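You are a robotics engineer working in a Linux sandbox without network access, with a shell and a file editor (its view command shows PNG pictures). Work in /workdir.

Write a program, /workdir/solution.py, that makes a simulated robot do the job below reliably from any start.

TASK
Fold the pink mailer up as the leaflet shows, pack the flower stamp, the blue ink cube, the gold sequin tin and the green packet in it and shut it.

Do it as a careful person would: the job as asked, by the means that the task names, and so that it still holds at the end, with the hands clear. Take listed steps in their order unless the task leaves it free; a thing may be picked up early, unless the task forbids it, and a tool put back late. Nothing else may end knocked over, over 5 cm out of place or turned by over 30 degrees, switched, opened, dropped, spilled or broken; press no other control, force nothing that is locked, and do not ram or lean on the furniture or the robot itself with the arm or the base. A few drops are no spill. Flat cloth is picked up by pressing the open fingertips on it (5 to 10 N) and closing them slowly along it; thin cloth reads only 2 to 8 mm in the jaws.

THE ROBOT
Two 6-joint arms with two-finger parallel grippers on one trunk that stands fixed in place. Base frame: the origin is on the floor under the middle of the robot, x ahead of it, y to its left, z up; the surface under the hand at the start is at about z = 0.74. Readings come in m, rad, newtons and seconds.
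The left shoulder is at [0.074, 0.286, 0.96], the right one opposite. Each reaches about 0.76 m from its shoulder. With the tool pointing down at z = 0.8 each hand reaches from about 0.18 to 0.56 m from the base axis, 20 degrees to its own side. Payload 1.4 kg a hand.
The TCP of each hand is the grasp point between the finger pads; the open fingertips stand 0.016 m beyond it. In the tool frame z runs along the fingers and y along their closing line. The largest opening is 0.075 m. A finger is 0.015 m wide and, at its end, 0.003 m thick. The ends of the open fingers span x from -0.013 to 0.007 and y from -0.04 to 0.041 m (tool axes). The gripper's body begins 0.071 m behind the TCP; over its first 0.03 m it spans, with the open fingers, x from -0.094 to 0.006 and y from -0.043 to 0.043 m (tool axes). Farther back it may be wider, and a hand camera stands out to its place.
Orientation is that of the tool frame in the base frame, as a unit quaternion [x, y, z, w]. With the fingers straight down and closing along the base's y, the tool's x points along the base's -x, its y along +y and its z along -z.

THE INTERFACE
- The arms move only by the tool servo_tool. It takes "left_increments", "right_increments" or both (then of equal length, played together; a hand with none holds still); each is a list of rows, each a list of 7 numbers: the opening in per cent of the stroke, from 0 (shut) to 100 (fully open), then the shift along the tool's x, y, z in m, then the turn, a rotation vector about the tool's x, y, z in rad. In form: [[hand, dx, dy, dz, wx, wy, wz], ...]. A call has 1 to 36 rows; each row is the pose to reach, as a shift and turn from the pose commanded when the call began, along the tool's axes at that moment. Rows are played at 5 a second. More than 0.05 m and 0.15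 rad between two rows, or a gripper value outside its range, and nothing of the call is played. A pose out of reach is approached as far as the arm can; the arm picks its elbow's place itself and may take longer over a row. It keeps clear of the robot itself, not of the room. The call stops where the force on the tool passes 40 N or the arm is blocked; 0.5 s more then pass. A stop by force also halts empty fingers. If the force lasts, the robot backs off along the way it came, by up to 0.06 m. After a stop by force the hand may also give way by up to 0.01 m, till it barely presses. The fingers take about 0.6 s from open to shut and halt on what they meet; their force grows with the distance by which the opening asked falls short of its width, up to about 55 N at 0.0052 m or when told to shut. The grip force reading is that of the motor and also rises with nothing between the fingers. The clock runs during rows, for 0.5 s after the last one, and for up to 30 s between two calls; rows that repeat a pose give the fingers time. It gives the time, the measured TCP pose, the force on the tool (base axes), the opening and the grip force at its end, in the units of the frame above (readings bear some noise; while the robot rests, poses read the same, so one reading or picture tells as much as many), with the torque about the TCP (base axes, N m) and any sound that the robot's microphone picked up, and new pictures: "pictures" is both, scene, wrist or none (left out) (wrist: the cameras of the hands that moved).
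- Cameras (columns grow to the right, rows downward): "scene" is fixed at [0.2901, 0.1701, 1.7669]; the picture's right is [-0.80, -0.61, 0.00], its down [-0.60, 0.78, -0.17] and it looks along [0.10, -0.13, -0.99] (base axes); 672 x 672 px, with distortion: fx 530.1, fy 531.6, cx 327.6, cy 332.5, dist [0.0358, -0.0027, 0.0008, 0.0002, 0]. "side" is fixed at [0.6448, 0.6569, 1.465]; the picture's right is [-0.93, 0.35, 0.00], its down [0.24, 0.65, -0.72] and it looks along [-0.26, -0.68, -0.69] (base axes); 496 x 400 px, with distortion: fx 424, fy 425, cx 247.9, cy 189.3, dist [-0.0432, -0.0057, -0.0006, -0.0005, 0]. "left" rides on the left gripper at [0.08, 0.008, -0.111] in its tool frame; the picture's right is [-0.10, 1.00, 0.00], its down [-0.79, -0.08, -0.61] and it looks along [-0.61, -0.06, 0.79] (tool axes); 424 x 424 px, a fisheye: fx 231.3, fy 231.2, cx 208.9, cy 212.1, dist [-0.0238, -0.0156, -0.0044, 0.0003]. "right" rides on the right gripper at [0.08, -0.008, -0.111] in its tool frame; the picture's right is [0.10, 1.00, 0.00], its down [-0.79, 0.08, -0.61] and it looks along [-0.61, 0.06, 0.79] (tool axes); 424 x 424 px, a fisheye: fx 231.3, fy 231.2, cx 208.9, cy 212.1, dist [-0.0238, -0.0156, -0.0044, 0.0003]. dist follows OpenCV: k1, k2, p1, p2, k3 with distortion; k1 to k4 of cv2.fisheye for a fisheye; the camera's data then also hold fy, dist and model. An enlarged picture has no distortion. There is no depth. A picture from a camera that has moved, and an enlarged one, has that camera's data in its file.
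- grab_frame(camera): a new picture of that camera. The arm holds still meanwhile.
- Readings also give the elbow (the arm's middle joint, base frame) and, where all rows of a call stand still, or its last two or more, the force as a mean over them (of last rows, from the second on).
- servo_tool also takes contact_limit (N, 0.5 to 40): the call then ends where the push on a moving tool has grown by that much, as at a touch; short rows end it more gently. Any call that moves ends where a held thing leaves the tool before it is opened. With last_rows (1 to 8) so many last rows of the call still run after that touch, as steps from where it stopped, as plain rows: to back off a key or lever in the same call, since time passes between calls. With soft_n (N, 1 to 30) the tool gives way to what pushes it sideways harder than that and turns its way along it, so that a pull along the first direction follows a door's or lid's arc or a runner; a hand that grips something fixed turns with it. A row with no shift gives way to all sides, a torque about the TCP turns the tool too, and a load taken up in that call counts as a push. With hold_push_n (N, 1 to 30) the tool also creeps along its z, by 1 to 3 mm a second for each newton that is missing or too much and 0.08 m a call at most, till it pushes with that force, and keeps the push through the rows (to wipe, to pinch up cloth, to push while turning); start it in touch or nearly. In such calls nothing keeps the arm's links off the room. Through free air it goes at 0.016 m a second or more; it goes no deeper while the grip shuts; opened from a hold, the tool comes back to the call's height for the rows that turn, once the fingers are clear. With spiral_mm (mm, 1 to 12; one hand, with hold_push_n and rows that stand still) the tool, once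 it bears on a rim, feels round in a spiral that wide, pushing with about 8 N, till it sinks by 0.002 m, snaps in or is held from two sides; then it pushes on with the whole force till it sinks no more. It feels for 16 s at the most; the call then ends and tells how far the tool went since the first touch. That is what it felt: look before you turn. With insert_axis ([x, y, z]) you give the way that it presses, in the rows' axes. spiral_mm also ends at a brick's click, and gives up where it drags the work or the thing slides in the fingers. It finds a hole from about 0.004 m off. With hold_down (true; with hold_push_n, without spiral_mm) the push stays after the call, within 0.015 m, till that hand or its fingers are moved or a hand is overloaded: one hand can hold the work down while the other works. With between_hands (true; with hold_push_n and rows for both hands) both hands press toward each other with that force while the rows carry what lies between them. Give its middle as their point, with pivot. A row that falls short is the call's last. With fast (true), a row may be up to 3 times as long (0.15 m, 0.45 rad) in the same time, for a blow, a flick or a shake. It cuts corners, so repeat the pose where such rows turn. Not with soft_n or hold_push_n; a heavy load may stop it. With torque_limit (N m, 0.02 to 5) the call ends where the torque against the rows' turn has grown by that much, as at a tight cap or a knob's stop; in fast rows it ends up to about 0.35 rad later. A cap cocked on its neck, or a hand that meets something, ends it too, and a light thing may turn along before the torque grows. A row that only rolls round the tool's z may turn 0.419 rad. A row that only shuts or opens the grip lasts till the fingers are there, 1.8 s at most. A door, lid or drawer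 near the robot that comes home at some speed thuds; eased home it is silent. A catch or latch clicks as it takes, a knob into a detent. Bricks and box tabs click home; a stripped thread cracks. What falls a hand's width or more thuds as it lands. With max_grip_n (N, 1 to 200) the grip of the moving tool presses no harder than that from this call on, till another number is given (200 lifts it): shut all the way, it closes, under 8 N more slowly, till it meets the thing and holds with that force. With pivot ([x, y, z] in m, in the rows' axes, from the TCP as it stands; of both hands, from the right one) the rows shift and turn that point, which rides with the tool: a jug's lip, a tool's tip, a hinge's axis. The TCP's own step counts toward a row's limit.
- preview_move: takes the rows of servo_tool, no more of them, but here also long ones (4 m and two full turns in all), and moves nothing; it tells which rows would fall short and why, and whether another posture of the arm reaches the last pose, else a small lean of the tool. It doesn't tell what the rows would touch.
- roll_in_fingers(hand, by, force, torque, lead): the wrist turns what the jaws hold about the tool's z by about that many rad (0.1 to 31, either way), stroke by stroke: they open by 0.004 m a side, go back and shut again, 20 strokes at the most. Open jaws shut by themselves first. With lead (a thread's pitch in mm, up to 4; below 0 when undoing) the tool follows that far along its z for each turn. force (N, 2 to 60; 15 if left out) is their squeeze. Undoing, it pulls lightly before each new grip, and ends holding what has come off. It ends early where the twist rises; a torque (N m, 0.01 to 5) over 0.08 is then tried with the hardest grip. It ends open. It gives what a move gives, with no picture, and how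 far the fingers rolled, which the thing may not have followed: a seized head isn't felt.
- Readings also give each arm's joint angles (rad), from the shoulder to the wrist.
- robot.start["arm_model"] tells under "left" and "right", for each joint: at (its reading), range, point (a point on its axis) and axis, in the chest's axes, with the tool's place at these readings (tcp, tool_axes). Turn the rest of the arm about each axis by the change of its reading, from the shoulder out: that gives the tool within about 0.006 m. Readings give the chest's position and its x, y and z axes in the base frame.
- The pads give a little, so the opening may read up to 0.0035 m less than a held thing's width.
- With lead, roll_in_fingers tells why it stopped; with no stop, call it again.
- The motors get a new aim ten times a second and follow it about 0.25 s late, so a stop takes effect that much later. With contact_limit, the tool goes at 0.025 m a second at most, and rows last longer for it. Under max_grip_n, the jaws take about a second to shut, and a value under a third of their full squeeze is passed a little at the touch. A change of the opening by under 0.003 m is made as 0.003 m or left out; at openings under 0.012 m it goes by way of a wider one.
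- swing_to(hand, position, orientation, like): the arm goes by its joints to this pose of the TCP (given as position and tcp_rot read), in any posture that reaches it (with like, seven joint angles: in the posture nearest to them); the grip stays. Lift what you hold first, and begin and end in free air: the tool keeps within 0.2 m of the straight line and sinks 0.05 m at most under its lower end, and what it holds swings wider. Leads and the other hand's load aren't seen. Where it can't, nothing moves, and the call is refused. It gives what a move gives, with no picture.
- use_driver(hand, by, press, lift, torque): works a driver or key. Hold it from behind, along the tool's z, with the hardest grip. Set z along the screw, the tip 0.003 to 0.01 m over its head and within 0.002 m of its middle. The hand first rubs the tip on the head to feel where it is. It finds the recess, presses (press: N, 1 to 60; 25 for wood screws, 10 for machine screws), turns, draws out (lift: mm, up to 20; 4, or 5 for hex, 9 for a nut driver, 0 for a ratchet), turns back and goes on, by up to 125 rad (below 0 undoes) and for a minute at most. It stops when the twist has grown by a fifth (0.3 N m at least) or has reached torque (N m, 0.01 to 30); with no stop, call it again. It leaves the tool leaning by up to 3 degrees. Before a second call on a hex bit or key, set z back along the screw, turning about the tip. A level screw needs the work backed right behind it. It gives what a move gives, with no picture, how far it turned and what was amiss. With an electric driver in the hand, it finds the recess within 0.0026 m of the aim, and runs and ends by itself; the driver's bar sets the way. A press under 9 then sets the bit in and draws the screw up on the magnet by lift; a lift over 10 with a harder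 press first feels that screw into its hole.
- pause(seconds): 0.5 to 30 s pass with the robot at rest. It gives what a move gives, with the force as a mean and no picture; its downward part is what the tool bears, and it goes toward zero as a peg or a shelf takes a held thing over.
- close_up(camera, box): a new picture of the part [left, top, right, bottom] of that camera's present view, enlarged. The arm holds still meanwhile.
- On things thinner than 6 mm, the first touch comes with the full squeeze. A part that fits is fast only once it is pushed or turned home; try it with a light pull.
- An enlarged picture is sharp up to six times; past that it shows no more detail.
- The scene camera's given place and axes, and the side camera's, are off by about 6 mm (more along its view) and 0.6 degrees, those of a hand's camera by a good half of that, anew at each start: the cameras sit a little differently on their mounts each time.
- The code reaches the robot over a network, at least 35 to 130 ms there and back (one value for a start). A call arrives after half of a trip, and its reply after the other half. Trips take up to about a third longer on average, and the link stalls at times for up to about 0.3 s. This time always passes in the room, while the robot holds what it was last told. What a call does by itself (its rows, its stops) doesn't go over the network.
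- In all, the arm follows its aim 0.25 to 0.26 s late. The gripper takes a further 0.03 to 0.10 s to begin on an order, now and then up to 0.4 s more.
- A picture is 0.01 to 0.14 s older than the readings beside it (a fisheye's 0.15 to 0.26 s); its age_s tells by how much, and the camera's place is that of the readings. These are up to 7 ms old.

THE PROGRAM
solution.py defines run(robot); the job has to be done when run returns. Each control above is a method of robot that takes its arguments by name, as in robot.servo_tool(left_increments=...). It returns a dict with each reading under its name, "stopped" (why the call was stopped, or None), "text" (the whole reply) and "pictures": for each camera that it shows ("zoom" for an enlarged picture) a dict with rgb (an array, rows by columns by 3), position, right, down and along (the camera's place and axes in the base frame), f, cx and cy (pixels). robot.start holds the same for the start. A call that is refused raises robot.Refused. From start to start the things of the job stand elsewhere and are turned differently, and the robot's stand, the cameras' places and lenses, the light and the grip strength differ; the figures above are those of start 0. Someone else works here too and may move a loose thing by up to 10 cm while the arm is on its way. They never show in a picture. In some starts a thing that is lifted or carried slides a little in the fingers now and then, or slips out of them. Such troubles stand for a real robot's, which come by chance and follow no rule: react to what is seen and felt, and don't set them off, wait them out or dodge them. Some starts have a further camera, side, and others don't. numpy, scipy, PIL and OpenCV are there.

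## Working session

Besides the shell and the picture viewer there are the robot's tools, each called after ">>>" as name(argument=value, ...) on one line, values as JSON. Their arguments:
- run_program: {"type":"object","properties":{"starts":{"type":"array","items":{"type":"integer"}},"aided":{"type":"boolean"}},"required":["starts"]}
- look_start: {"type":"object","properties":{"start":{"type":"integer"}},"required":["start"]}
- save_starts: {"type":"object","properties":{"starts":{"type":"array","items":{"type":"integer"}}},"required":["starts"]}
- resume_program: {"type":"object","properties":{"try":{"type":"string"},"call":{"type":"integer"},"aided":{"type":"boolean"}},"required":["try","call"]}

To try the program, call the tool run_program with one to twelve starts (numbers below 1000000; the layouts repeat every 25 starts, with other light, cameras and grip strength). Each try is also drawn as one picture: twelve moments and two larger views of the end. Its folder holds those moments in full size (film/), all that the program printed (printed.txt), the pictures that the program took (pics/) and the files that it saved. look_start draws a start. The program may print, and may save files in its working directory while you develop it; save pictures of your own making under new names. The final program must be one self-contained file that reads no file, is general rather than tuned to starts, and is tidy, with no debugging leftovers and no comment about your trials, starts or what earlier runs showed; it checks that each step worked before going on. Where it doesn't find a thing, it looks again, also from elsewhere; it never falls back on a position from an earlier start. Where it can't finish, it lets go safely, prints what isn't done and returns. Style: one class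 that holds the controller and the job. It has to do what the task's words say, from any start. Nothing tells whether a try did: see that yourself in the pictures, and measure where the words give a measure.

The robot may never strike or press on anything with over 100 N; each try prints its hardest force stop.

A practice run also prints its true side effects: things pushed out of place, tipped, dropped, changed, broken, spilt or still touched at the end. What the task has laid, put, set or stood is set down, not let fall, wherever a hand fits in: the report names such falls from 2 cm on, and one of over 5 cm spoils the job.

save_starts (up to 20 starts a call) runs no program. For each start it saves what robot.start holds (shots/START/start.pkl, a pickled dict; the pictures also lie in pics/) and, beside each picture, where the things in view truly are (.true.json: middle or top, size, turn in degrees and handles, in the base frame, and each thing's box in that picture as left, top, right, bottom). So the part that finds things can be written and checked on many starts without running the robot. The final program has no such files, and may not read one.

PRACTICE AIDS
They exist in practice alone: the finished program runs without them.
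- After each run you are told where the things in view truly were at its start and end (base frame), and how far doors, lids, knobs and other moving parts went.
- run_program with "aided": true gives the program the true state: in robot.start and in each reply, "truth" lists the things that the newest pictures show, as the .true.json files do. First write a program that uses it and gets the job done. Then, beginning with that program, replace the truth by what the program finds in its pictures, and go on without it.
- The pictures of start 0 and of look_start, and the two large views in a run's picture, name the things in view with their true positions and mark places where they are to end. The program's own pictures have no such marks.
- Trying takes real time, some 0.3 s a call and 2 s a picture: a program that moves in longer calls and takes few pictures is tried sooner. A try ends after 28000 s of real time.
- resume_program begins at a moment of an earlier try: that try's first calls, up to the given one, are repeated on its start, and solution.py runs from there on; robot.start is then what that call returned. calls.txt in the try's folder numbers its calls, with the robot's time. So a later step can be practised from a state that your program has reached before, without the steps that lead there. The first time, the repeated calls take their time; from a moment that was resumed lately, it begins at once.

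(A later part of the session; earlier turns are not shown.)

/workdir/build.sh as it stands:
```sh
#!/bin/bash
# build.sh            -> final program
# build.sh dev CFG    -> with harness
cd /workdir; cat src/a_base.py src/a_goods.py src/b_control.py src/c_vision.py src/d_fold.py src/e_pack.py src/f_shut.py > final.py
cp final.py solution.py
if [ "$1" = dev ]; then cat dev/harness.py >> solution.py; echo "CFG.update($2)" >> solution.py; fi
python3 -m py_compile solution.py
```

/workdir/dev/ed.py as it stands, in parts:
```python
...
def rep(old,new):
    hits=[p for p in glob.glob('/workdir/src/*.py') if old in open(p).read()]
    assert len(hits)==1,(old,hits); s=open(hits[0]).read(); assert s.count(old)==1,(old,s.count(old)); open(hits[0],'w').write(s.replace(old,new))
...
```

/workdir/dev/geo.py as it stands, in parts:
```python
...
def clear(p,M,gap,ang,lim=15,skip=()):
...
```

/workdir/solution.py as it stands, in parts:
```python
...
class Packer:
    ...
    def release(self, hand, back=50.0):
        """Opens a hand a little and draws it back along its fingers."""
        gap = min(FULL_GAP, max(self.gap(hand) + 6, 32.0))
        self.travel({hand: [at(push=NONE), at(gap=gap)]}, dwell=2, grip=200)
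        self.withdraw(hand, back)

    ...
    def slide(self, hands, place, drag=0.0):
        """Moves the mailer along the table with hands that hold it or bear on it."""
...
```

```bash
cd /workdir && cat src/d_fold.py
```

```text
    # ------------------------------------------------------- common actions

    def rest(self, *hands):
        """Takes hands to the mailer's sides, from where their cameras see it."""
        x, y, _ = self.box_place()
        pose = table_pose(np.clip(x, 380, 430), np.clip(y, 60, 200), 5)
        for hand in hands:
            self.use(hand, TIP)
        self.travel({hand: [self.in_base(hand, at((-10, 200, 130), Rz(-90) @ Ry(-30), FULL_GAP, NONE), pose)]
                     for hand in hands}, step=40, swing=8, grip=200)
        for hand in hands:
            self.regain_command(hand)

    def release(self, hand, back=50.0):
        """Opens a hand a little and draws it back along its fingers."""
        gap = min(FULL_GAP, max(self.gap(hand) + 6, 32.0))
        self.travel({hand: [at(push=NONE), at(gap=gap)]}, dwell=2, grip=200)
        self.withdraw(hand, back)

    def withdraw(self, hand, back):
        tip, turn = self.aim(hand)
        self.travel({hand: [at(push=NONE), at(tip - back * turn[:, 2])]})

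    def let_go(self):
        """Clears both hands, the one that holds the mailer down last."""
        for hand in sorted(HANDS, key=lambda hand: -self.pushes[hand][2]):
            for action in (self.release, self.rise, self.rest):
                try:
                    action(hand)
                except RuntimeError as trouble:
                    print(f"While letting go: {trouble}.")

    def rise(self, hand, height=115.0):
        tip = self.aim(hand)[0]
        self.travel({hand: [at(push=NONE), at(tip + Z * max(0.0, TABLE + height - tip[2]))]})

    def pinch(self, hand, way, grip, least=0.8, most=6.0):
        """Shuts a hand at the end of a way and checks what it holds."""
        self.go(hand, *way, at(gap=0), dwell=4, grip=grip)
        self.check_grip(hand, least, most)

    def tighten(self, hand, grip):
        """Grips card harder; where the squeeze does not rise, the fingers take hold anew."""
        self.go(hand, at(gap=0), dwell=2, grip=grip)
        if self.reading[f"{hand}_grasp_force"] < 0.6 * grip:
            self.go(hand, at(gap=6), dwell=2)
            self.pinch(hand, [], grip)

    def check_grip(self, hand, least=0.8, most=6.0):
        if not least < self.gap(hand) < most:
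            raise RuntimeError(f"the {hand} hand does not hold the card")

    def check_way(self, hand, most=17.0):
        if np.linalg.norm(self.spot(hand)[0] - self.aim(hand)[0]) > most:
            raise RuntimeError(f"the {hand} hand is held up")

    def bear_on(self, hand, place, turn, gap, force):
        """Stands a hand's fingertips on the mailer and leans on it."""
        self.use(hand, HEEL)
        self.go(hand, at(place + 30 * Z, turn, gap), at(place + 8 * Z))
        self.lean(hand, place, force)

    def lean(self, hand, place, force, way=-Z):
        push = 0.35 * force
        self.go(hand, at(place), at(push=push * way), step=5)
        for _ in range(4):
            lacking = force - self.borne(hand)
            if lacking < 0.17 * force:
                return
            push += min(8.0, 0.55 * lacking)
            self.go(hand, at(push=push * way))

    def slide(self, hands, place, drag=0.0):
        """Moves the mailer along the table with hands that hold it or bear on it."""
        start, (origin, axes) = self.box_place(), self.box_pose()
        change = np.r_[place[:2] - start[:2], wrapped(place[2] - start[2])]
        ways = {}
        for hand in hands:
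            tip, turn = self.aim(hand)
            poses = [table_pose(*(start + t * change)) for t in sweep(0, 1, 0.125)[1:]]
            way = [(shift + spin @ axes.T @ (tip - origin), spin @ axes.T @ turn) for shift, spin in poses]
            course = way[-1][0] - tip
            push = self.pushes[hand] + drag * course / (np.linalg.norm(course) + 2)
            ways[hand] = [at(*pose, push=push) for pose in way]
        self.travel(ways, step=12, swing=3, dwell=2)
        self.assume_place(place)

    def off_place(self, name):
        return np.linalg.norm((self.box_place() - self.places[name]) * (1.5, 1, 3))

    def best_place(self, wanted, options, footprint, start=None):
        """The option nearest the wanted place where a footprint, also on its way from start, is clear."""
        def cost(place):
            way = [place] if start is None else [start + t * (place - start) for t in (0.4, 0.7, 1.0)]
            rooms = [self.clearance(stop, footprint) for stop in way]
            overlap = sum(max(0.0, -room) for room in rooms)
            return np.linalg.norm((place - wanted) * (1.5, 1, 2)) + 12 * max(0.0, 15 - min(rooms)) + 6 * overlap

        return min(map(np.array, options), key=cost)

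    # --------------------------------------------------------- first steps

    def survey(self):
        """Finds the blank, learns how arms and cameras truly sit, and chooses where to work."""
        self.travel({hand: [ASIDE[hand]] for hand in HANDS}, step=45, swing=8)
        for hand in HANDS:
            self.regain_command(hand)
        self.state, self.covariance = first_estimate()
        scene = self.picture("scene")
        self.assume_place(vec(400, 100, 0))
        self.assume_place(self.search_box(scene, sweep(-180, 176, 4)), 30)
        self.state, self.covariance, _ = self.fit([scene], (10, 6, 4, 3, 3))
        self.map_room(scene)
        x, y, _ = self.box_place()
        middle = vec(np.clip(x + 30, 370, 450), np.clip(y, 60, 160), TABLE + 110)
        for number, (lean, pitch, roll) in enumerate([(10, 10, 0), (10, 35, 60), (30, 20, -60), (-10, 30, 0)]):
            ways = {}
            for hand, mirror in MIRROR.items():
                tip = middle + mirror @ (170 * Y)
                facing = Rz(bearing(tip - self.chains[hand].points[0]))
                ways[hand] = [at(tip, facing @ mirror @ Rx(-lean) @ Ry(-pitch) @ Rz(-roll) @ mirror @ DOWN)]
            self.travel(ways, step=40, swing=8, dwell=1)
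            if number == 0:
                for hand in HANDS:
                    self.fit_fingers(hand)
            pictures = [self.picture(camera) for camera in ("scene",) + HANDS]
            self.follow_box(pictures[:1], 1.0)
            self.state, self.covariance, share = self.fit(pictures, (30, 30, 20, 14, 10, 6, 4, 3, 3))
            if share < 0.5:
                raise RuntimeError("the blank does not look as expected")
        self.choose_places()

    def choose_places(self):
        """Places to lay the blank, to fold its walls and to pack it, clear of the other things."""
        def rims(*names):
            return np.vstack([PANELS[name].rim for name in PANELS if name.endswith(names)])

        def patch(xs, ys):
            return np.array([(x, y, 0) for x in sweep(*xs, 15) for y in sweep(*ys, 15)])

        def in_reach(place):
            origin, axes = table_pose(*place)
            return np.linalg.norm((origin + axes @ vec(150, -50, 0) - self.chains["right"].points[0])[:2]) < 650

        sides, ys = rims("back_ear", "inner"), sweep(110, 190, 10)
        folding = np.vstack([sides, patch((-30, 20), (-262, 262)), patch((60, 185), (-140, 140))])
        fold = self.best_place(vec(410, 120, 7), itertools.product(sweep(400, 410, 5), ys, (7, 10)), folding)
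        flat = np.vstack([sides, rims("tuck", "wing"), patch((150, 260), (140, 200))])
        options = filter(in_reach, itertools.product(sweep(325, 375, 10), ys, sweep(4, 20, 4)))
        self.places = {
            "fold": fold,
            "flat": self.best_place(vec(365, fold[1], 8), options, flat, self.box_place()),
            "pack": self.best_place(vec(405, 60, 8), [(405, y, 8) for y in sweep(60, 90, 10)],
                                    patch((-65, 65), (-105, 105)))}

    def lay_out(self):
        """Slides the flat blank to its place under two fingertips."""
        place = self.places["flat"]
        for _ in range(4):
            now = self.box_place()
            if self.off_place("flat") < 24:
                return
            spot = min((vec(0, 150, 3), vec(90, 125, 3), vec(190, 105, 3)),
                       key=lambda spot: abs((now[0] + place[0]) / 2 + spot[0] - 440))
            turns = {}
            for hand in HANDS:
                self.use(hand, TIP)
                ends = [self.in_base(hand, at(spot), table_pose(*end))[0] for end in (now, place)]
                far = max(np.linalg.norm((end - self.chains[hand].points[0])[:2]) for end in ends)
                facing = Rz(bearing(sum(ends) / 2 - self.chains[hand].points[0]) - (now[2] + place[2]) / 2)
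                turns[hand] = Rx(-8) @ MIRROR[hand] @ facing @ MIRROR[hand] @ Ry(-np.interp(far, (400, 650), (0, 44)))
            self.together({hand: [at(spot + 60 * Z, turns[hand], 0)] for hand in HANDS}, step=40, swing=8, dwell=1)
            self.look()
            if np.linalg.norm(self.box_place() - now) > 12:
                continue
            self.together({hand: [at(spot + 9 * Z)] for hand in HANDS})
            self.together({hand: [at(spot), at(push=-7 * Z)] for hand in HANDS}, step=5, dwell=1)
            self.slide(HANDS, place, 3.5)
            self.together({hand: [at(push=NONE), at(spot + 90 * Z, gap=FULL_GAP)] for hand in HANDS}, dwell=1)
            self.look()
        raise RuntimeError("the blank does not stay under the fingers")

    # ---------------------------------------------------- front and back wall

    def raise_wing(self, force):
        """Pushes the left wing up by its edge, while the right hand bears on the lid."""
        hinge, length, gap = WING_HINGE + 192 * X, 53.1, 41.0
        edge = hinge + length * Y
        self.use("left", pad_corner(Rx(-9) @ Ry(-12), Y, gap))
        turn = self.posture("left", (edge, hinge + 60 * Z), (Rx(-9) @ Ry(-pitch) for pitch in sweep(12, 40, 4)))
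        self.go("left", at(edge + vec(0, 25, 45), turn, gap), dwell=1)
        self.look()
        self.go("left", at(edge + vec(0, 5, 8)))
        self.go("left", at(edge + vec(0, 4, -2.5)), step=5, dwell=1)
        bearing_down, ramp = self.pushes["right"][2] * Z, (0.25, 0.5, 0.75, 1)
        self.together({"left": [at(edge + vec(0, 4 - 4 * t, -2.5), push=-t * (force * Y + 6 * Z)) for t in ramp],
                       "right": [at(push=bearing_down - 0.4 * t * force * Y) for t in ramp]}, dwell=1)
        self.go("left", *(at(arc(hinge, Y, a, length, 1.5) + 3 * Z,
                             push=-arc(NONE, Y, a, force) - max(0, 6 - 0.6 * a) * Z) for a in sweep(5, 60, 5)), step=4)
        clear = arc(hinge, Y, 45, length + 12)
        self.together({"left": [at(clear, push=NONE), at(clear + vec(5, 40, 0))], "right": [at(push=bearing_down)]},
                      step=15, dwell=1)
        self.look(left_wing=(0, 48))

    def wing_grip(self, back=0.0, lid=0.0, wing=None, lift=0.0, push=None, gap=None, away=0.0):
        """The waypoint that holds the left wing; lift tips the blank up about its front wall."""
        high = np.interp(lift, (32, 70), (0, 1))
        wing = np.interp(back, (10, 90), (40, 2)) - 18 * high if wing is None else wing
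        turn, shift = panel_pose("left_wing", back=back, lid=lid, left_wing=wing)
        tip = FRONT_HINGE + Ry(-lift) @ (turn @ (WING_HINGE + vec(204, 43, 0)) + shift - FRONT_HINGE)
        turn = Ry(-lift) @ turn @ Rx(-90) @ Ry(np.interp(back, (5, 90), (-12, 52)) + 35 * high)
        return at(tip + away * turn[:, 2], turn, gap, push)

    def take_flat_wing(self):
        """Gets a handle on the flat blank."""
        self.lay_out()
        place = vec(150, 50, 3)
        facing = bearing(self.local("right", self.chains["right"].points[0]) - place) + 180
        self.use("right", HEEL)
        self.bear_on("right", place, self.posture("right", (place, place + 40 * Z), (
            Rz(facing) @ Ry(-pitch) for pitch in sweep(8, 48, 4))), FULL_GAP, 24)
        for force in (9, 11, 13):
            if self.angle("left_wing") < 13:
                self.raise_wing(force)
        if self.angle("left_wing") < 13:
            raise RuntimeError("the wing does not come up")
        turn, gap = self.wing_grip()[1], np.interp(self.angle("left_wing"), (13, 48), (30, 66))
        self.use("left", pad_corner(turn, Y, gap))
        self.go("left", at((196, 160, 45), turn, gap), at((196, 152, 5)))
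        self.go("left", at((196, 120, 5)), step=10)
        self.use("left", PAD)
        self.go("left", self.wing_grip(gap=9), step=8)
        self.pinch("left", [], 14)
        self.assume_angles({"left_wing": 38})

    def take_raised_wing(self):
        angles = [self.angle(name) for name in ("back", "lid", "left_wing")]
        self.use("left", PAD)
        self.go("left", self.wing_grip(*angles, gap=50, away=75), self.wing_grip(*angles))
        self.pinch("left", [], 14)

    def crease_front(self):
        """Tips the blank up over its front wall, which then stands off the table."""
        from_trunk = np.clip(self.box_place()[2] - 6, 0, 20)
        self.rise("right", 60)
        self.bear_on("right", vec(-95, 15 + from_trunk / 3, 3), Rz(from_trunk) @ Rx(-25) @ Rz(-90), 37, 24)
        self.go("left", *(self.wing_grip(min(5, a / 6), lift=a) for a in sweep(6, 70, 7)), step=20)
        self.go("left", *(self.wing_grip(5, lift=a) for a in (60, 50, 40, 32)), step=30)
        self.rise("right", 55)
        self.use("right", HEEL)
        self.together({"left": [self.wing_grip(5, lift=a) for a in (20, 10, 0)],
                       "right": [at((-85, 30, 75)), at((-50, 60, 90)), at((-5, 75, 90), Rz(-90) @ Ry(-42), 40)]},
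                      step=20, dwell=1)
        self.check_grip("left")
        self.look(front=(0, 48))
        if self.angle("front") < 18:
            raise RuntimeError("the front wall does not stay off the table")

    def raise_back(self):
        """Bends the back wall half up and takes the blank to the folding place."""
        self.bear_on("right", vec(-5, 42, 3), Rz(-90) @ Ry(-42), 8, 24)
        self.go("left", *(self.wing_grip(b, push=Ry(-b) @ Z * b / 70)
                          for b in sweep(self.angle("back") + 10, 90, 10)), step=20)
        self.go("left", *(self.wing_grip(b, push=NONE) for b in sweep(80, 48, 11)), step=20)
        self.assume_angles({"back": 47, "lid": 0, "left_wing": 26})
        self.check_grip("left")
        self.go("right", at(push=-2 * Z))
        self.slide(HANDS, self.places["fold"])
        self.rise("right", 60)

    def back_by_grip(self):
        """The back wall's angle, told by where the left hand holds the lid while it leans back."""
        x, _, z = self.local("left", self.spot("left")[0]) - BACK_HINGE
        wall, lid, span = 63.2, 79.3, np.hypot(x, z)
        return bearing((x, z)) + np.degrees(np.arccos(min(1.0, (wall ** 2 + span ** 2 - lid ** 2) / (2 * wall * span))))

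    def fold_back(self):
        """Folds the back wall far over by the left wing, so that it springs back to upright."""
        if self.angle("back") < 14:
            self.take_flat_wing()
        else:
            self.take_raised_wing()
        if self.angle("front") < 18:
            self.crease_front()
        if self.angle("back") < 40 or self.off_place("fold") > 40:
            self.raise_back()
        self.use("right", HEEL)
        self.go("right", at((0, 205, 70), Rz(-90) @ Ry(-30), FULL_GAP), dwell=1)
        self.look(back=(30, 90))
        self.bear_on("right", vec(0, 212, 3), Rz(-90) @ Ry(-30), FULL_GAP, 27)
        self.go("left", *(self.wing_grip(b, push=Ry(-b) @ Z * b / 70)
                          for b in sweep(self.angle("back"), 130, 10)), step=20)
        self.tighten("left", 45)
        way = [(136, -12), (141, -26), (144, -38)]
        self.go("left", *(self.wing_grip(*angles, push=-8 * Z) for angles in way), step=8)
        for back in sweep(147, 175, 4):
            self.go("left", self.wing_grip(back, 100 - back, push=-10 * Z), dwell=1)
            if self.back_by_grip() > 154.5 or self.borne("left") > 27:
                break
        self.wait(7)
        self.check_grip("left")
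        way = [(135, -35, 2), (118, -8, -10), (100, 12, -20), (90, 22, -28), (90, 22, -28), (85, 10, -12), (82, 0, 0)]
        self.go("left", *(self.wing_grip(*angles, push=NONE) for angles in way), step=20)
        self.release("left")
        self.rise("right")
        self.rest(*HANDS)
        self.assume_angles({"back": 88, "lid": -19, "left_wing": 3, "left_back_ear": -32, "right_back_ear": -32}, 8)
        self.look(back=(60, 100), lid=(-36, 8))
        if self.angle("back") < 86.5:
            raise RuntimeError("the back wall does not stand")

    def fold_front(self):
        """Pushes the front wall far over, so that it springs back to upright."""
        hinge, turn, gap = FRONT_HINGE + 48 * Y, Rx(-33) @ Ry(-18) @ Rz(-90), 30.0

        def behind(angle, force):
            return at(arc(hinge, -X, angle, np.interp(angle, (20, 70), (56, 54)), 1.5) + 3 * Z,
                      push=Ry(angle) @ Z * force * np.interp(angle, (20, 60, 135), (0, 2, 3.5)))

        self.use("right", HEEL)
        self.together({"left": [at((-60, 150, 140), turn, gap)], "right": [at((10, 100, 110), Rz(-90) @ Ry(-42), 8)]})
        self.bear_on("right", vec(16, 42, 3), Rz(-90) @ Ry(-42), 8, 24)
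        self.use("left", pad_corner(turn, -X, gap))
        start = self.angle("front")
        under = arc(hinge, -X, start, 62.8, 1.5) + vec(3, 0, -12)
        self.go("left", at(under + vec(-22, 0, 30)), at(under - 16 * X))
        self.go("left", at(under), step=6)
        self.go("left", *(behind(a, 1) for a in sweep(start - 5, 142, 9)), step=10, dwell=1)
        for far in sweep(147, 171, 4):
            self.go("left", behind(far, 1), dwell=1)
            x, _, z = self.local("left", self.spot("left")[0]) - hinge
            if bearing((-x, z)) > 155 or self.borne("left") > 25:
                break
        self.wait(7)
        self.go("left", *(behind(a, 0) for a in sweep(far, 70, 14)), at(arc(hinge, -X, 60, 80, 14) + 10 * Z), step=15)
        self.rise("right")
        self.go("left", at((-60, 190, 130)))
        self.rest(*HANDS)
        self.assume_angles({"front": 88, "left_front_ear": -38, "right_front_ear": -38}, 8)
        self.look(front=(40, 100))
        if self.angle("front") < 80:
            raise RuntimeError("the front wall does not stand")

    # --------------------------------------------------- ears and side walls

    def hold_front(self, hand):
        """Takes the mailer by its front wall; gives the grip's place and turn."""
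        def on_wall(angle, y=55.0, z=32.0):
            return vec(-61.5 - z / np.tan(np.radians(angle)), y, z)

        wall, turn = self.angle("front"), Rz(-90) @ Ry(-35)
        self.use(hand, TIP)
        self.go(hand, at(on_wall(80, 80, 105), turn, 40), at(on_wall(wall - 4, 65, 70)), at(on_wall(wall)))
        self.pinch(hand, [at(gap=20), at(on_wall(90), gap=8)], 30)
        self.go(hand, at(push=-4 * Z), dwell=1)
        self.assume_angles({"front": 90})
        return on_wall(90), turn

    def hold_side(self, hand):
        """Takes the mailer by a finished side wall; gives the grip's place and turn."""
        place, turn = vec(-8, 94.8, 30), Ry(-24)
        self.use(hand, TIP)
        self.go(hand, at(place + 70 * Z, turn, 32), at(place))
        self.pinch(hand, [at(gap=14)], 30, 5, 13)
        self.go(hand, at(push=-4 * Z), dwell=1)
        return place, turn

    def fold_ear(self, hand, wall):
        """Pushes an ear in and far round with the shut fingers, so that it springs back to square."""
        name, is_back = f"left_{wall}_ear", wall == "back"
        end, stands, far = (1 if is_back else -1), self.angle(wall), (148 if is_back else 146)

        def behind(angle, force=0.0, offset=NONE):
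            leans = stands - is_back * np.interp(angle, (90, 150), (0, 12))
            turn, shift = panel_pose(name, **{wall: leans, name: angle})
            tip = turn @ vec(end * 91.5, 138.8, -4.5 if is_back else -2.5) + shift
            tool = (Rx(-np.interp(angle, (60, 100, 135), (50, 25, 8)))
                    @ Ry(-np.interp(angle, (0, 60, 100, 135), (15, 45, 45, 39))) if is_back else Rz(-90) @ Ry(-33))
            return at(np.maximum(tip, (-np.inf, -np.inf, 24)) + offset, tool, 0, force * turn[:, 2])

        way_in = [(18, 70, 75), (18, 40, 10), (14, 0, 0)] if is_back else [(-18, 30, 75), (-18, 10, 10), (-14, 0, 0)]
        self.use(hand, TIP)
        self.go(hand, *(behind(-45, 0, offset) for offset in way_in))
        self.go(hand, *(behind(a, 1) for a in sweep(-45, 90, 15)), *(behind(a, 1.3) for a in sweep(102, far, 12)),
                step=15, dwell=1)
        self.wait(5)
        self.go(hand, *(behind(a) for a in sweep(far, 70, 16)[1:]),
                behind(70, 0, (0, 15, 10)), behind(70, 0, (0, 25, 75)))
        self.assume_angles({f"{hand}_{wall}_ear": 88})

    def fold_ears(self, hand):
        holder, ears = OTHER[hand], {wall: f"{hand}_{wall}_ear" for wall in ("front", "back")}
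        self.hold_front(holder)
        if self.off_place("fold") > 30:
            self.slide([holder], self.places["fold"])
        self.look()
        for wall, ear in ears.items():
            if self.angle(ear) < 55:
                self.fold_ear(hand, wall)
        self.rest(hand)
        self.release(holder, 70)
        self.rest(holder)
        self.look(back=(56, 100), **{ear: (-48, 100) for ear in ears.values()})
        if min(map(self.angle, ears.values())) < 55:
            raise RuntimeError(f"the {hand} ears are not in")

    def right_back(self, hand):
        """Pushes the back wall upright where the ears have pulled it back; the hand passes under the wing."""
        def behind(angle, out=0.0, force=0.0):
            return at(arc(BACK_HINGE + (83 + out) * Y, X, angle, np.interp(angle, (45, 70, 90), (62, 45, 40)), 3),
                      Rx(-70) @ Ry(-12), 0, -force * X)

        self.use(hand, HEEL)
        self.go(hand, behind(45, 85))
        self.go(hand, behind(45), step=15)
        self.go(hand, *(behind(a, force=2) for a in sweep(55, 96, 11)), step=10, dwell=1)
        self.go(hand, behind(65), behind(65, 85))
        self.assume_angles({"back": 88})

    def side_waypoint(self, y, z, lean, gap=0.0, pitch=24.0):
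        """A waypoint at a side wall, for the pad of the finger nearer the mailer's middle."""
        turn = Rx(-lean) @ Ry(-pitch)
        return at(vec(-8, y, z) + turn @ Y * gap / 2, turn, gap)

    def roll_side(self, hand, grip):
        """Tips the mailer to get a finger under a side flap, raises it and rolls its end inward."""
        def tipped(angle, force=0.0):
            return at(98.2 * Y + Rx(-angle) @ (grip[0] - 98.2 * Y), Rx(-angle) @ grip[1], push=-force * Z)

        def raising(angle):
            _, y, z = arc(SIDE_HINGE, Y, angle, 116 - angle / 45, angle / 22.5)
            return self.side_waypoint(y, z, 42, 0, np.interp(angle, (0, 60), (10, 24)))

        def rolling(angle):
            crest = vec(0, 98.2, 64.6) + Rx(min(90, 0.65 * angle)) @ Z * 6.8
            _, y, z = arc(crest, Y, 90 + angle, 44, np.interp(angle, (0, 90, 180), (4, 2.5, 1.5)))
            lean = np.interp(angle, (0, 70, 110, 160), (42, 20, 15, 0))
            outside = (np.interp(angle, (95, 130, 170), (114, 102, 99.7)) - y) / np.cos(np.radians(lean))
            return self.side_waypoint(y, z, lean, np.interp(angle, (10, 70), (0, 70)) if angle < 95 else outside)

        def scooping(angle, lean, away=0.0):
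            """For the open hand, whose outer finger lifts a flap that has been rolled before and has sprung back."""
            _, y, z = arc(SIDE_HINGE, Y, angle, 52, 2) + Rx(-lean) @ vec(0, -FULL_GAP, away)
            return self.side_waypoint(y, z, lean, FULL_GAP, 15)

        holder, under = OTHER[hand], max(10.0, self.angle(f"{hand}_outer") - 14)
        self.use(hand, TIP)
        if self.angle(f"{hand}_top") + self.angle(f"{hand}_inner") < 50:
            self.go(hand, *(self.side_waypoint(250, z, 42, 0, 10) for z in (90, 12)))
            self.go(holder, tipped(7), swing=3.5)
            self.go(hand, self.side_waypoint(214, 9, 42, 0, 10), step=10)
            self.go(holder, tipped(0), tipped(0, 5), swing=2.3)
            self.go(hand, *map(raising, sweep(13, 90, 9)), *map(rolling, sweep(15, 62, 8)), step=10)
        else:
            self.go(hand, scooping(under, 36, 90), scooping(under, 36))
            self.go(hand, *(scooping(a, 48) for a in sweep(under + 6, 84, 9)), step=10)
        self.go(hand, *map(rolling, sweep(70, 150, 8)), step=8)
        self.assume_angles({f"{hand}_outer": 40, f"{hand}_top": 50, f"{hand}_inner": 58}, 10)

    def squeeze_side(self, hand):
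        """Shuts the fingers on a rolled side wall while they rub upward, which lifts its tabs over the base."""
        for _ in range(3):
            self.go(hand, self.side_waypoint(80.8, 22, 0, 30), step=8, dwell=1, grip=200)
            self.go(hand, *(self.side_waypoint(*pad, 0, gap) for pad, gap in
                            [((82.8, 27), 25), ((84.8, 32), 20), ((86.8, 36), 16), ((89.8, 39), 10), ((93.8, 40), 0)]),
                    dwell=3)
            if self.gap(hand) < 12:
                break
            self.go(hand, self.side_waypoint(78.8, 40, 0, 32), dwell=1, grip=200)
        self.check_grip(hand, 5, 12)

    def draw_down(self, hand, clicks):
        """Draws a squeezed side wall down into its slots, with a light grip."""
        def height():
            return self.local(hand, self.spot(hand)[0])[2]

        start = height()
        self.go(hand, self.side_waypoint(93.8, start, 0), dwell=3, grip=14)
        for z in sweep(start - 3, start - 24, 3):
            if self.clicks >= clicks + 2 or self.borne(hand) > 24:
                break
            self.go(hand, self.side_waypoint(93.8, z, 0), dwell=1)
        self.go(hand, self.side_waypoint(93.8, height(), 0), dwell=1)

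    def lock_side(self, hand):
        """Brings a rolled side wall's tabs home and lets go of it; gives the wall's y as it was felt."""
        clicks = self.clicks
        for _ in range(3):
            self.squeeze_side(hand)
            self.draw_down(hand, clicks)
            wall = self.local(hand, self.spot(hand)[0])[1]
            self.go(hand, self.side_waypoint(wall - 15, 20, 0, 30), dwell=2, grip=200)
            if self.clicks > clicks:
                self.locked |= {"front", "back", *(name for name in HINGES if hand in name and "wing" not in name)}
                self.go(hand, self.side_waypoint(wall - 15, 100, 0, 30))
                self.regain_command(hand)
                return wall
        raise RuntimeError(f"the {hand} wall's tabs did not click")

    def press_top(self, hand, wall):
        """Presses a side wall's top down level, with the fingertips' edge across it. The front wall must be held."""
        place = vec(-4, wall - 3, 0)
        self.use(hand, TIP)
        turn = self.posture(hand, (place + 55 * Z, place + 100 * Z),
                            (Ry(-pitch) @ Rz(-90) for pitch in sweep(4, 44, 4)))
        self.go(hand, at(place + 100 * Z, turn, 0), at(place + 76 * Z))
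        for z in sweep(68, 44, 3):
            self.go(hand, at(place + z * Z), dwell=1)
            if self.borne(hand) > 22:
                break
        self.go(hand, at(place + 100 * Z))

    def fold_side(self, hand):
        holder, wall = OTHER[hand], 95.0
        by_side = f"{holder}_inner" in self.locked
        if f"{hand}_inner" in self.locked:
            self.hold_front(holder)
        else:
            grip = self.hold_side(holder) if by_side else self.hold_front(holder)
            self.look(back=(56, 100))
            if self.angle("back") < 84:
                self.right_back(hand)
            self.roll_side(hand, grip)
            wall = self.lock_side(hand)
            if by_side:
                self.release(holder, 70)
                self.hold_front(holder)
        self.press_top(hand, wall)
        self.rest(hand)
        self.release(holder, 70)
        self.rest(holder)
        self.look()

    def bring_near(self):
        """Slides the box to where the right hand reaches all of it."""
        for _ in range(3):
            self.rest(*HANDS)
            self.look(lid=(-40, 8))
            if self.off_place("pack") < 25:
                return
            self.hold_side("right")
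            self.go("right", at(push=NONE))
            self.slide(["right"], self.places["pack"])
            self.release("right", 70)
        raise RuntimeError("the box does not follow the hand")
```

```bash
cd /workdir && cat src/f_shut.py && sed -n 1,232p src/c_vision.py
```

```text
    # ------------------------------------------------------------ the lid

    def stand_on_side(self, hand):
        """Holds the box down clear of its wing: one fingertip on a side wall's top, the other against its outside."""
        turn, gap = Rx(-70), 16.0
        seat = vec(0, 90, 66) + turn @ Y * gap / 2
        self.use(hand, TIP)
        self.go(hand, at(seat + vec(0, 40, 35), turn, gap), at(seat + vec(0, 16, 8)))
        self.go(hand, at(seat + 8 * Z), step=5)
        self.lean(hand, seat, 17, -Z - 0.15 * Y)

    def lid_grip(self, lid, gap=None, away=0.0, radius=104.0):
        turn = Ry(-max(lid, -10)) @ Rz(-90) @ Ry(-55)
        return at(on_panel("lid", vec(124.7 + radius, 42, 1.5), back=90, lid=lid) + away * turn[:, 2], turn, gap)

    def hold_lid(self, hand):
        lid = self.angle("lid")
        self.use(hand, TIP)
        self.go(hand, self.lid_grip(lid, 60, 100, 134), self.lid_grip(lid, 60, 60, 112), self.lid_grip(lid))
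        self.pinch(hand, [at(gap=20)], 40)

    def fold_wing(self, hand):
        """Pushes a wing in and far round while the other hand holds the lid."""
        holder, lid = OTHER[hand], 6.0

        def behind(angle, force=0.0, out=0.0):
            turn, shift = panel_pose("left_wing", back=90, lid=lid, left_wing=angle)
            return at(turn @ vec(198.7, 127.4, -2.5) + shift + out * Y,
                      Ry(-lid - np.interp(angle, (60, 150), (0, 22))) @ Rz(-90) @ Ry(-55), 0, force * turn[:, 2])

        if self.angle("lid") < -8:
            self.bring_near()
            self.stand_on_side(hand)
            self.hold_lid(holder)
            self.go(holder, *(self.lid_grip(angle) for angle in (0, 12, 22, 12, lid)))
            self.withdraw(hand, 65)
        else:
            self.hold_lid(holder)
            self.go(holder, self.lid_grip(lid))
        self.use(hand, TIP)
        self.go(hand, behind(-25, out=70), behind(-25))
        self.go(hand, *(behind(a, 1) for a in sweep(-10, 90, 15)), *(behind(a, 1.5) for a in sweep(102, 160, 12)),
                step=15, dwell=1)
        self.wait(5)
        self.go(hand, *(behind(a) for a in sweep(143, 75, 17)), behind(75, out=70))
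        self.go(holder, self.lid_grip(0))
        self.release(holder, 100)
        self.rest(*HANDS)
        self.assume_angles({"lid": -2, f"{hand}_wing": 89})
        self.look(lid=(-24, 16), **{f"{hand}_wing": (0, 104)})
        if self.angle(f"{hand}_wing") < 60:
            raise RuntimeError(f"the {hand} wing is not in")
        self.locked.add(f"{hand}_wing")

    def bend_tuck(self):
        """Bends the tuck flap over by its corner."""
        def grip(tuck, gap=None, away=0.0, lid=None):
            lid = np.interp(tuck, (0, 60), (0, -10)) if lid is None else lid
            turn = Ry(-lid - tuck) @ Rz(-90) @ Ry(-52)
            corner = on_panel("tuck", vec(275.8, 52, 1.5), back=90.5, lid=lid, tuck=tuck)
            return at(corner + away * turn[:, 2], turn, gap)

        tuck, lid = self.angle("tuck"), self.angle("lid")
        self.use("left", TIP)
        self.go("left", grip(tuck, 50, 90, lid), grip(tuck, 50, 0, lid))
        self.pinch("left", [at(gap=20)], 40)
        self.go("left", *map(grip, sweep(tuck, 96, 10)), dwell=1)
        self.go("left", *map(grip, sweep(86, 44, 11)))
        self.go("left", grip(44, 20), dwell=2, grip=200)
        self.go("left", grip(44, 20, 70))
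        self.assume_angles({"lid": -6, "tuck": 44})

    def tuck_in(self):
        """Steers the tuck flap over with one finger and pinches it in across the lid's edge."""
        lid_rest, tuck_rest = self.angle("lid"), self.angle("tuck")
        ajar = np.clip(lid_rest, 34, 52)

        def resistance(lid, tuck):
            """The force at the finger that the two creases take."""
            square, bend = crease_torque(tuck, tuck_rest) / 42, np.radians(tuck)
            along = (crease_torque(lid, lid_rest) - square * (42 + 119 * np.cos(bend))) / (119 * np.sin(bend))
            return Ry(-90 - lid - tuck) @ vec(along, 0, square)

        def steering(lid, tuck, above=0.0, share=0.8):
            slope = np.interp(min(lid, 34) + tuck, (40, 75, 100, 132), (0, -14, -14, 2)) + max(0.0, lid - 34)
            near = on_tuck(lid, tuck, 42, above)
            far = near + Ry(-slope) @ X * np.interp(tuck, (65, 98), (75, 62))
            return span(near, far, share * resistance(lid, tuck))

        def pinching(lid, push=NONE):
            return span(on_tuck(lid, 126, 33), on_lid(lid), 1.2 * Ry(-90 - lid) @ Z + push)

        self.use("left", HEEL)
        self.go("left", steering(lid_rest, tuck_rest, 32, 0), steering(lid_rest, tuck_rest, 4, 0))
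        stops = [(lid_rest, tuck_rest), (max(lid_rest, 20), tuck_rest + 5), (ajar - 1, max(tuck_rest + 10, 64)),
                 (ajar + 1, 82), (ajar, 98)]
        for a, b in zip(stops, stops[1:]):
            self.go("left", *(steering(*angles) for angles in np.linspace(a, b, 5)[1:]), step=10)
            self.check_way("left")
        self.go("left", span(on_tuck(ajar, 103, 41), on_lid(ajar), 0.6 * resistance(ajar, 100)), step=4, dwell=1)
        self.go("left", pinching(ajar + 2, X - Z), step=4, dwell=2)
        for lids in np.array_split(sweep(ajar + 6, 70, 4), 2):
            self.check_way("left", 22)
            self.go("left", *map(pinching, lids), step=6)
        self.go("left", pinching(70), pressing(72, 1), step=6, swing=3.5, dwell=1)

    def press_lid(self):
        """Presses the lid down and keeps it there while its crease settles."""
        for lid in (80, 86, 90, 92, 94, 96, 98):
            self.check_way("left")
            self.go("left", pressing(lid, 2), step=5, dwell=1)
            if self.borne("left") > 10:
                break
        self.withdraw("right", 40)
        self.rest("right")
        self.wait(8)
        self.go("left", pressing(88, 0), pressing(82, 0), pressing(82, 0, 70), step=10)
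        self.rest("left")

    def shut(self):
        if self.angle("lid") < 70:
            self.stand_on_side("right")
            self.look(lid=(-24, 60))
            if self.angle("tuck") < 30:
                self.bend_tuck()
                self.look(lid=(-24, 20), tuck=(12, 60))
            if self.angle("tuck") < 30:
                raise RuntimeError("the tuck flap does not stay bent")
            self.tuck_in()
        else:
            self.use("left", HEEL)
            self.go("left", pressing(70, 0, 50), pressing(70, 0))
        self.press_lid()
        self.assume_angles({"lid": 91, "tuck": 89})
        self.look(lid=(-24, 92), tuck=(36, 92))
        if self.angle("lid") < 86.5:
            raise RuntimeError("the lid does not stay shut")

    # ------------------------------------------------------------- the job

    def steps(self):
        """Each step, and the hinges that trouble with it may leave anywhere between two angles."""
        def ears(hand):
            return {"back": (56, 100), f"{hand}_front_ear": (-48, 100), f"{hand}_back_ear": (-48, 100)}

        def wall(hand):
            return {f"{hand}_outer": (0, 92), f"{hand}_top": (0, 60), f"{hand}_inner": (0, 68)}

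        def wing(hand):
            return {"lid": (-28, 20), f"{hand}_wing": (-24, 104)}

        blank = {"back": (0, 100), "lid": (-28, 4), "front": (0, 48), "left_wing": (-8, 48)}
        return [("finding the blank", {}, self.survey),
                ("fetching far goods", {}, self.fetch_far_goods),
                ("laying the blank out", {}, self.lay_out),
                ("the back wall", blank, self.fold_back),
                ("the front wall", {"front": (0, 100)}, self.fold_front),
                *((f"the {hand} ears", ears(hand), self.fold_ears, hand) for hand in ("left", "right")),
                *((f"the {hand} wall", wall(hand), self.fold_side, hand) for hand in ("right", "left")),
                ("bringing the box near", {}, self.bring_near),
                *((f"packing the {name}", {}, self.pack, name) for name in GOODS),
                *((f"the {hand} wing", wing(hand), self.fold_wing, hand) for hand in ("right", "left")),
                ("shutting the lid", {"lid": (-24, 92), "tuck": (0, 92)}, self.shut)]

    def attempt(self, title, loose, step, *arguments):
        """Does a step; after trouble it lets go, looks again and tries anew."""
        for number in range(4):
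            try:
                if number and self.places:
                    self.look(**loose)
                step(*arguments)
                return True
            except RuntimeError as trouble:
                print(f"Trouble with {title}: {trouble}.")
                self.let_go()
        return False

    def run(self):
        steps = self.steps()
        for number, step in enumerate(steps):
            if not self.attempt(*step):
                print("Not done: " + ", ".join(title for title, *_ in steps[number:]) + ".")
                return
        print("The mailer is folded, packed and shut.")


def run(robot):
    Packer(robot).run()

    # -------------------------------------------------------------- seeing

    def box_pose(self, state=None):
        box = (self.state if state is None else state)[BOX_STATE:]
        return box[:3].copy(), rotation([box[3], box[4], 0]) @ rotation(box[5] * Z)

    def box_place(self):
        """The mailer's x, y and heading."""
        box = self.state[BOX_STATE:]
        return vec(box[0], box[1], wrapped(np.degrees(box[5])))

    def angle(self, name):
        return np.degrees(self.state[HINGE_STATE[name]])

    def panel_poses(self, state):
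        origin, axes = self.box_pose(state)
        angles = {name: np.degrees(state[i]) for name, i in HINGE_STATE.items()}
        poses = {name: panel_pose(name, **angles) for name in PANELS}
        return {name: (axes @ turn, axes @ shift + origin) for name, (turn, shift) in poses.items()}

    def assume(self, index, value, spread):
        self.covariance[index, :] = self.covariance[:, index] = 0
        self.state[index], self.covariance[index, index] = value, spread ** 2

    def assume_place(self, place, spread=15.0):
        self.assume(BOX_STATE, place[0], spread)
        self.assume(BOX_STATE + 1, place[1], spread)
        self.assume(BOX_STATE + 5, np.radians(place[2]), spread / 150)

    def assume_angles(self, angles, spread=4.0):
        for name, angle in angles.items():
            self.assume(HINGE_STATE[name], np.radians(angle), np.radians(spread))

    def picture(self, camera, box=None):
        """A new picture, with its pinkness and with what the arm read once it had come to rest."""
        if self.swaying:
            self.wait(0.8)
        if box is None:
            shot = self.call("grab_frame", camera=camera)["pictures"][camera]
        else:
            shot = self.call("close_up", camera=camera, box=[int(edge) for edge in box])["pictures"]["zoom"]
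        colour = cv2.GaussianBlur(shot["rgb"].astype(np.float32), (0, 0), 0.7)
        light = colour.sum(2)
        picture = dict(shot, camera=camera, colour=colour, light=light,
                       pink=(light - 3 * colour[..., 1]) / (light + 40),
                       told=(1000 * np.asarray(shot["position"]), np.c_[shot["right"], shot["down"], shot["along"]]))
        if camera in HANDS:
            joints, (tcp, turn) = self.read_joints(camera), self.read_pose(camera)
            place, axes = picture["told"]
            picture.update(joints=joints, torques=weight_torques(self.chains[camera], joints),
                           mount=((place - tcp) @ turn, turn.T @ axes))
        return picture

    def camera_pose(self, picture, state):
        camera = picture["camera"]
        if camera not in HANDS:
            place, axes = picture["told"]
            return place + state[SCENE_STATE:SCENE_STATE + 3], rotation(state[SCENE_STATE + 3:SCENE_STATE + 6]) @ axes
        tcp, turn = self.tool_pose(camera, picture["joints"], state, picture["torques"])
        place, axes = picture["mount"]
        arm = state[ARM_STATE[camera]:]
        return tcp + turn @ (place + arm[15:18]), turn @ rotation(arm[18:21]) @ axes

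    def view(self, picture, state=None, play=np.zeros(6)):
        place, axes = self.camera_pose(picture, self.state if state is None else state)
        return dict(picture, place=place + play[:3], axes=rotation(play[3:]) @ axes)

    def fit_fingers(self, hand):
        """Finds how a hand's camera sits from the outline of its own fingertips."""
        picture = self.picture(hand, (120, 140, 300, 320))
        points, along, finger = finger_edges(self.gap(hand))
        light = cv2.GaussianBlur(picture["light"], (0, 0), 0.7)
        mount = slice(ARM_STATE[hand] + 15, ARM_STATE[hand] + 21)
        state, prior = self.state.copy(), np.linalg.inv(self.covariance)

        def seated(error):
            return dict(picture, place=picture["mount"][0] + error[:3], axes=rotation(error[3:]) @ picture["mount"][1])

        for reach in (30, 30, 20, 12, 8, 5, 4, 4):
            pixels, normals = image_normals(seated(state[mount]), points, along)
            normals *= -finger[:, None]
            offsets = np.arange(-reach - 2, reach + 2.01, 0.25)
            profile = sample(light, pixels[:, None] + offsets[:, None] * normals[:, None])
            rise = np.nan_to_num(profile[:, 8:] - profile[:, :-8])
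            jacobian = np.zeros((len(points), STATE_SIZE))
            jacobian[:, mount] = np.transpose([
                ((project(seated(state[mount] + nudge), points) - pixels) * normals).sum(1)
                for nudge in 1e-5 * np.eye(6)]) / 1e-5
            step, information = robust_step(jacobian, offsets[4:-4][rise.argmax(1)], 0.5 * (rise.max(1) > 25),
                                            max(0.7, reach / 4), prior, state - self.state)
            state += step
        self.state, self.covariance = state, np.linalg.inv(information)

    def edge_terms(self, picture, state, first, poses, reach):
        """The misses of the mailer's outline in a picture and how they change with the state."""
        view = self.view(picture, state, state[first:first + 6])
        rim, pixels, normals, names = silhouette_edges(view, poses)
        if len(rim) < 3:
            return np.zeros((0, len(state))), np.zeros(0)
        misses, seen = pink_edges(view, pixels, normals, reach)
        rim, pixels, normals, names = rim[seen], pixels[seen], normals[seen], names[seen]
        slope = np.transpose([((project(view, rim + 0.1 * axis) - pixels) * normals).sum(1)
                              for axis in (X, Y, Z)]) / 0.1
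        by_camera = -np.c_[slope, np.cross(rim - view["place"], slope)]
        jacobian = np.zeros((len(rim), len(state)))
        jacobian[:, first:first + 6] = by_camera
        place, axes = self.camera_pose(picture, state)
        own = ARM_STATE.get(picture["camera"], SCENE_STATE)
        for i in range(own, own + (21 if picture["camera"] in HANDS else 6)):
            nudged = state.copy()
            nudged[i] += 1e-5
            new_place, new_axes = self.camera_pose(picture, nudged)
            twist = new_axes @ np.linalg.inv(axes)
            jacobian[:, i] = by_camera @ np.r_[new_place - place, twist[2, 1], twist[0, 2], twist[1, 0]] / 1e-5
        jacobian[:, BOX_STATE:BOX_STATE + 6] = np.c_[slope, np.cross(rim - self.box_pose(state)[0], slope)]
        for hinge, i in HINGE_STATE.items():
            moves = np.isin(names, [name for name in PANELS if hangs_on(name, hinge)])
            turn, shift = poses[hinge]
            levers = rim[moves] - turn @ PANELS[hinge].hinge - shift
            jacobian[moves, i] = np.cross(levers, slope[moves]) @ turn @ PANELS[hinge].axis
        return jacobian, misses[seen]

    def fit(self, pictures, reaches):
        """Fits arms, cameras and mailer to its outline; gives the new estimate and the share of edges that agree."""
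        start = np.r_[self.state, np.zeros(6 * len(pictures))]
        play = np.concatenate([np.repeat((0.6, 0.002) if picture["camera"] in HANDS else (0.2, 0.0003), 3)
                               for picture in pictures])
        prior = np.diag(np.r_[np.zeros(STATE_SIZE), play ** -2])
        prior[:STATE_SIZE, :STATE_SIZE] = np.linalg.inv(self.covariance)
        state = start.copy()
        for reach in reaches:
            poses = self.panel_poses(state)
            jacobian, misses = map(np.concatenate, zip(*(
                self.edge_terms(picture, state, STATE_SIZE + 6 * k, poses, reach)
                for k, picture in enumerate(pictures))))
            step, information = robust_step(jacobian, misses, 0.3, max(0.6, reach / 4), prior, state - start)
            state += step
        covariance = np.linalg.inv(information)[:STATE_SIZE, :STATE_SIZE]
        return state[:STATE_SIZE], covariance, (abs(misses) < 1.2).sum() / (len(misses) + 20)

    def agreement(self, views, state):
        """How much pink, less how much table, the mailer would cover in the views."""
        poses = self.panel_poses(state)
        return sum(float(view["evidence"][silhouette(view, poses) > 0].sum()) for view in views)

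    def evidence(self, picture):
        pink = picture["pink"]
        return dict(self.view(picture), evidence=np.clip(pink / 0.04 - 1, 0, 1) - np.clip(-pink / 0.03 - 0.3, 0, 1))

    def search_hinges(self, pictures, loose, place):
        """The angles of loose hinges that agree best with the pictures if the mailer is at a place, and how well."""
        views, trial, angles = [self.evidence(picture) for picture in pictures], self.state.copy(), {}
        trial[[BOX_STATE, BOX_STATE + 1, BOX_STATE + 5]] = *place[:2], np.radians(place[2])
        for name in (name for name in loose if name not in self.locked):
            scores = {}
            for angle in sweep(*loose[name], 4):
                trial[HINGE_STATE[name]] = np.radians(angle)
                scores[angle] = self.agreement(views, trial) - 0.3 * abs(angle - self.angle(name))
            angles[name] = max(scores, key=scores.get)
            trial[HINGE_STATE[name]] = np.radians(angles[name])
        return SimpleNamespace(angles=angles, score=self.agreement(views, trial))

    def search_box(self, picture, headings):
        """Finds the mailer, in its present shape, anywhere on the table in a scene picture."""
        view, pitch = self.evidence(picture), 4.0
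        xs, ys = np.arange(-200, 1100, pitch), np.arange(-700, 900, pitch)
        evidence = from_above(view, view["evidence"], xs, ys, TABLE)
        around, trial, best = np.arange(-320, 321, pitch), self.state.copy(), (0.0, None)
        x, y = trial[BOX_STATE:BOX_STATE + 2]
        for heading in headings:
            trial[BOX_STATE + 5] = np.radians(heading)
            mask = silhouette(view, self.panel_poses(trial)).astype(np.float32)
            shape = from_above(view, mask, x + around, y + around, TABLE)
            scores = cv2.matchTemplate(evidence, shape, cv2.TM_CCORR)
            i, j = np.unravel_index(scores.argmax(), scores.shape)
            if scores[i, j] > max(best[0], 0.25 * shape.sum()):
                best = scores[i, j], (xs[i] - around[0], ys[j] - around[0], heading)
        if best[1] is None:
            raise RuntimeError("the mailer is not seen")
        return vec(*best[1])

    def follow_box(self, pictures, spread, **loose):
        """Loosens the mailer's place by spread, or takes a new one if it has been moved."""
        place = self.box_place()
        found = self.search_box(pictures[0], place[2] + sweep(-28, 28, 4))
        if (np.linalg.norm((found - place) * (1, 1, 2)) > 15
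                and self.search_hinges(pictures, loose, found).score
                > self.search_hinges(pictures, loose, place).score):
            self.assume_place(found)
        else:
            for i, more in ((BOX_STATE, spread), (BOX_STATE + 1, spread), (BOX_STATE + 5, spread / 150)):
                self.covariance[i, i] += more ** 2

    def look(self, **loose):
        """Measures the mailer's place and its hinges; loose ones are sought between two angles."""
        pictures = [self.picture(camera) for camera in ("scene",) + HANDS]
        self.follow_box(pictures, 8.0, **loose)
        self.assume_angles({name: self.angle(name) for name in HINGES if abs(self.angle(name)) > 3}, 3.0)
        self.assume_angles(dict.fromkeys(self.locked, 90), 0.5)
        for reaches in ((20, 14, 10, 6), (8, 6, 4, 3, 3)):
            self.assume_angles(self.search_hinges(pictures, loose, self.box_place()).angles)
            state, covariance, share = self.fit(pictures, reaches)
            self.state[BOX_STATE:] = state[BOX_STATE:]
        if share < 0.5:
            raise RuntimeError("the mailer does not look as expected")
        self.state, self.covariance = state, covariance

    def map_room(self, picture):
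        """For each spot of the table, the distance to the nearest thing other than the blank."""
        view = self.view(picture)
        red, green = picture["colour"][..., 0], picture["colour"][..., 1]
        warmth = (red - green) / (red + green + 25)
        blank = silhouette(view, self.panel_poses(self.state))
        margin, ring = (cv2.dilate(blank, np.ones((size, size), np.uint8)) for size in (9, 41))
        table = np.percentile(warmth[ring > margin], 25)
        taken = ((warmth > table + 0.06) & (margin == 0)).astype(np.uint8)
        for hand in HANDS:
            tcp, _, points, _ = forward(self.chains[hand], self.read_joints(hand))
            for a, b, radius in zip(points[1:5], [*points[2:5], tcp], (70, 60, 70, 115)):
                ends = np.round(project(view, [a, b])).astype(int).tolist()
                cv2.line(taken, *ends, 0, int(2 * radius * view["f"] / np.linalg.norm(a - view["place"])))
        taken = from_above(view, taken, np.arange(0, 1000, 4.0), np.arange(-500, 700, 4.0), TABLE)
        for operation, size in ((cv2.MORPH_OPEN, 4), (cv2.MORPH_CLOSE, 13)):
            taken = cv2.morphologyEx(taken, operation, np.ones((size, size), np.uint8))
        outside, inside = (cv2.distanceTransform(mask, cv2.DIST_L2, 5) for mask in (1 - taken, taken))
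        self.room = 4 * outside - 4 * inside

    def clearance(self, place, points):
        origin, axes = table_pose(*place)
        x, y, _ = (points @ axes.T + origin).T
        return sample(self.room, np.c_[(y + 500) / 4, x / 4][None], 0.0).min()
```

```bash
cd /workdir && cat dev/ed.py && python3 - <<'E'
exec(open('/workdir/dev/ed.py').read())
rep('''            self.slide(["right"], self.places["pack"])
            self.release("right", 70)
''','''            self.slide(["right"], self.places["pack"])
            self.set_in.clear()
            self.release("right", 70)
''')
E
grep -n "set_in" src/*.py; ./build.sh; python3 -c "import ast;ast.parse(open('solution.py').read())"; awk 'length>120' solution.py | wc -l; grep -n "class \|truth\|pickle\|open(" solution.py; (time python3 dev/fallen.py runs/146_start8005/views_408.pkl "flower stamp") 2>&1 | tail -20
```

```text
import glob
def rep(old,new):
    hits=[p for p in glob.glob('/workdir/src/*.py') if old in open(p).read()]
    assert len(hits)==1,(old,hits); s=open(hits[0]).read(); assert s.count(old)==1,(old,s.count(old)); open(hits[0],'w').write(s.replace(old,new))
def between(a,b,new):
    hits=[p for p in glob.glob('/workdir/src/*.py') if a in open(p).read()]
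    assert len(hits)==1,(a,hits); s=open(hits[0]).read(); i=s.index(a); j=s.index(b,i) if b else len(s); open(hits[0],'w').write(s[:i]+new+s[j:])
src/b_control.py:21:        self.set_in = set()
src/d_fold.py:545:            self.set_in.clear()
src/e_pack.py:27:        region = [self.goods[name].place] if name in self.set_in else WHOLE_TABLE
src/e_pack.py:33:        if max(shares) > (0.36 if name in self.set_in else 0.2):
src/e_pack.py:35:        elif name not in self.set_in:
src/e_pack.py:231:        self.set_in.add(name)
src/e_pack.py:240:        elif name not in self.set_in:
src/e_pack.py:241:            self.set_in.add(name)
0
511:class Packer:
flower stamp [0.433, -0.059, 0.748] 8.0 0 50s
   0.35 10r j0 h17 0.46 oc0.04 e149 y80 [ 533. -169.  740.]
   0.32 1r j1 h17 0.50 oc0.11 e34 y15 [428. -25. 743.]
   0.31 7r j1 h17 0.47 oc0.11 e41 y20 [431. -18. 743.]
   0.35 10r j0 h17 0.46 oc0.04 e149 y80 [ 533. -169.  740.]
   0.32 1r j1 h17 0.50 oc0.11 e34 y15 [428. -25. 743.]

real	0m50.386s
user	0m50.436s
sys	0m0.116s
```

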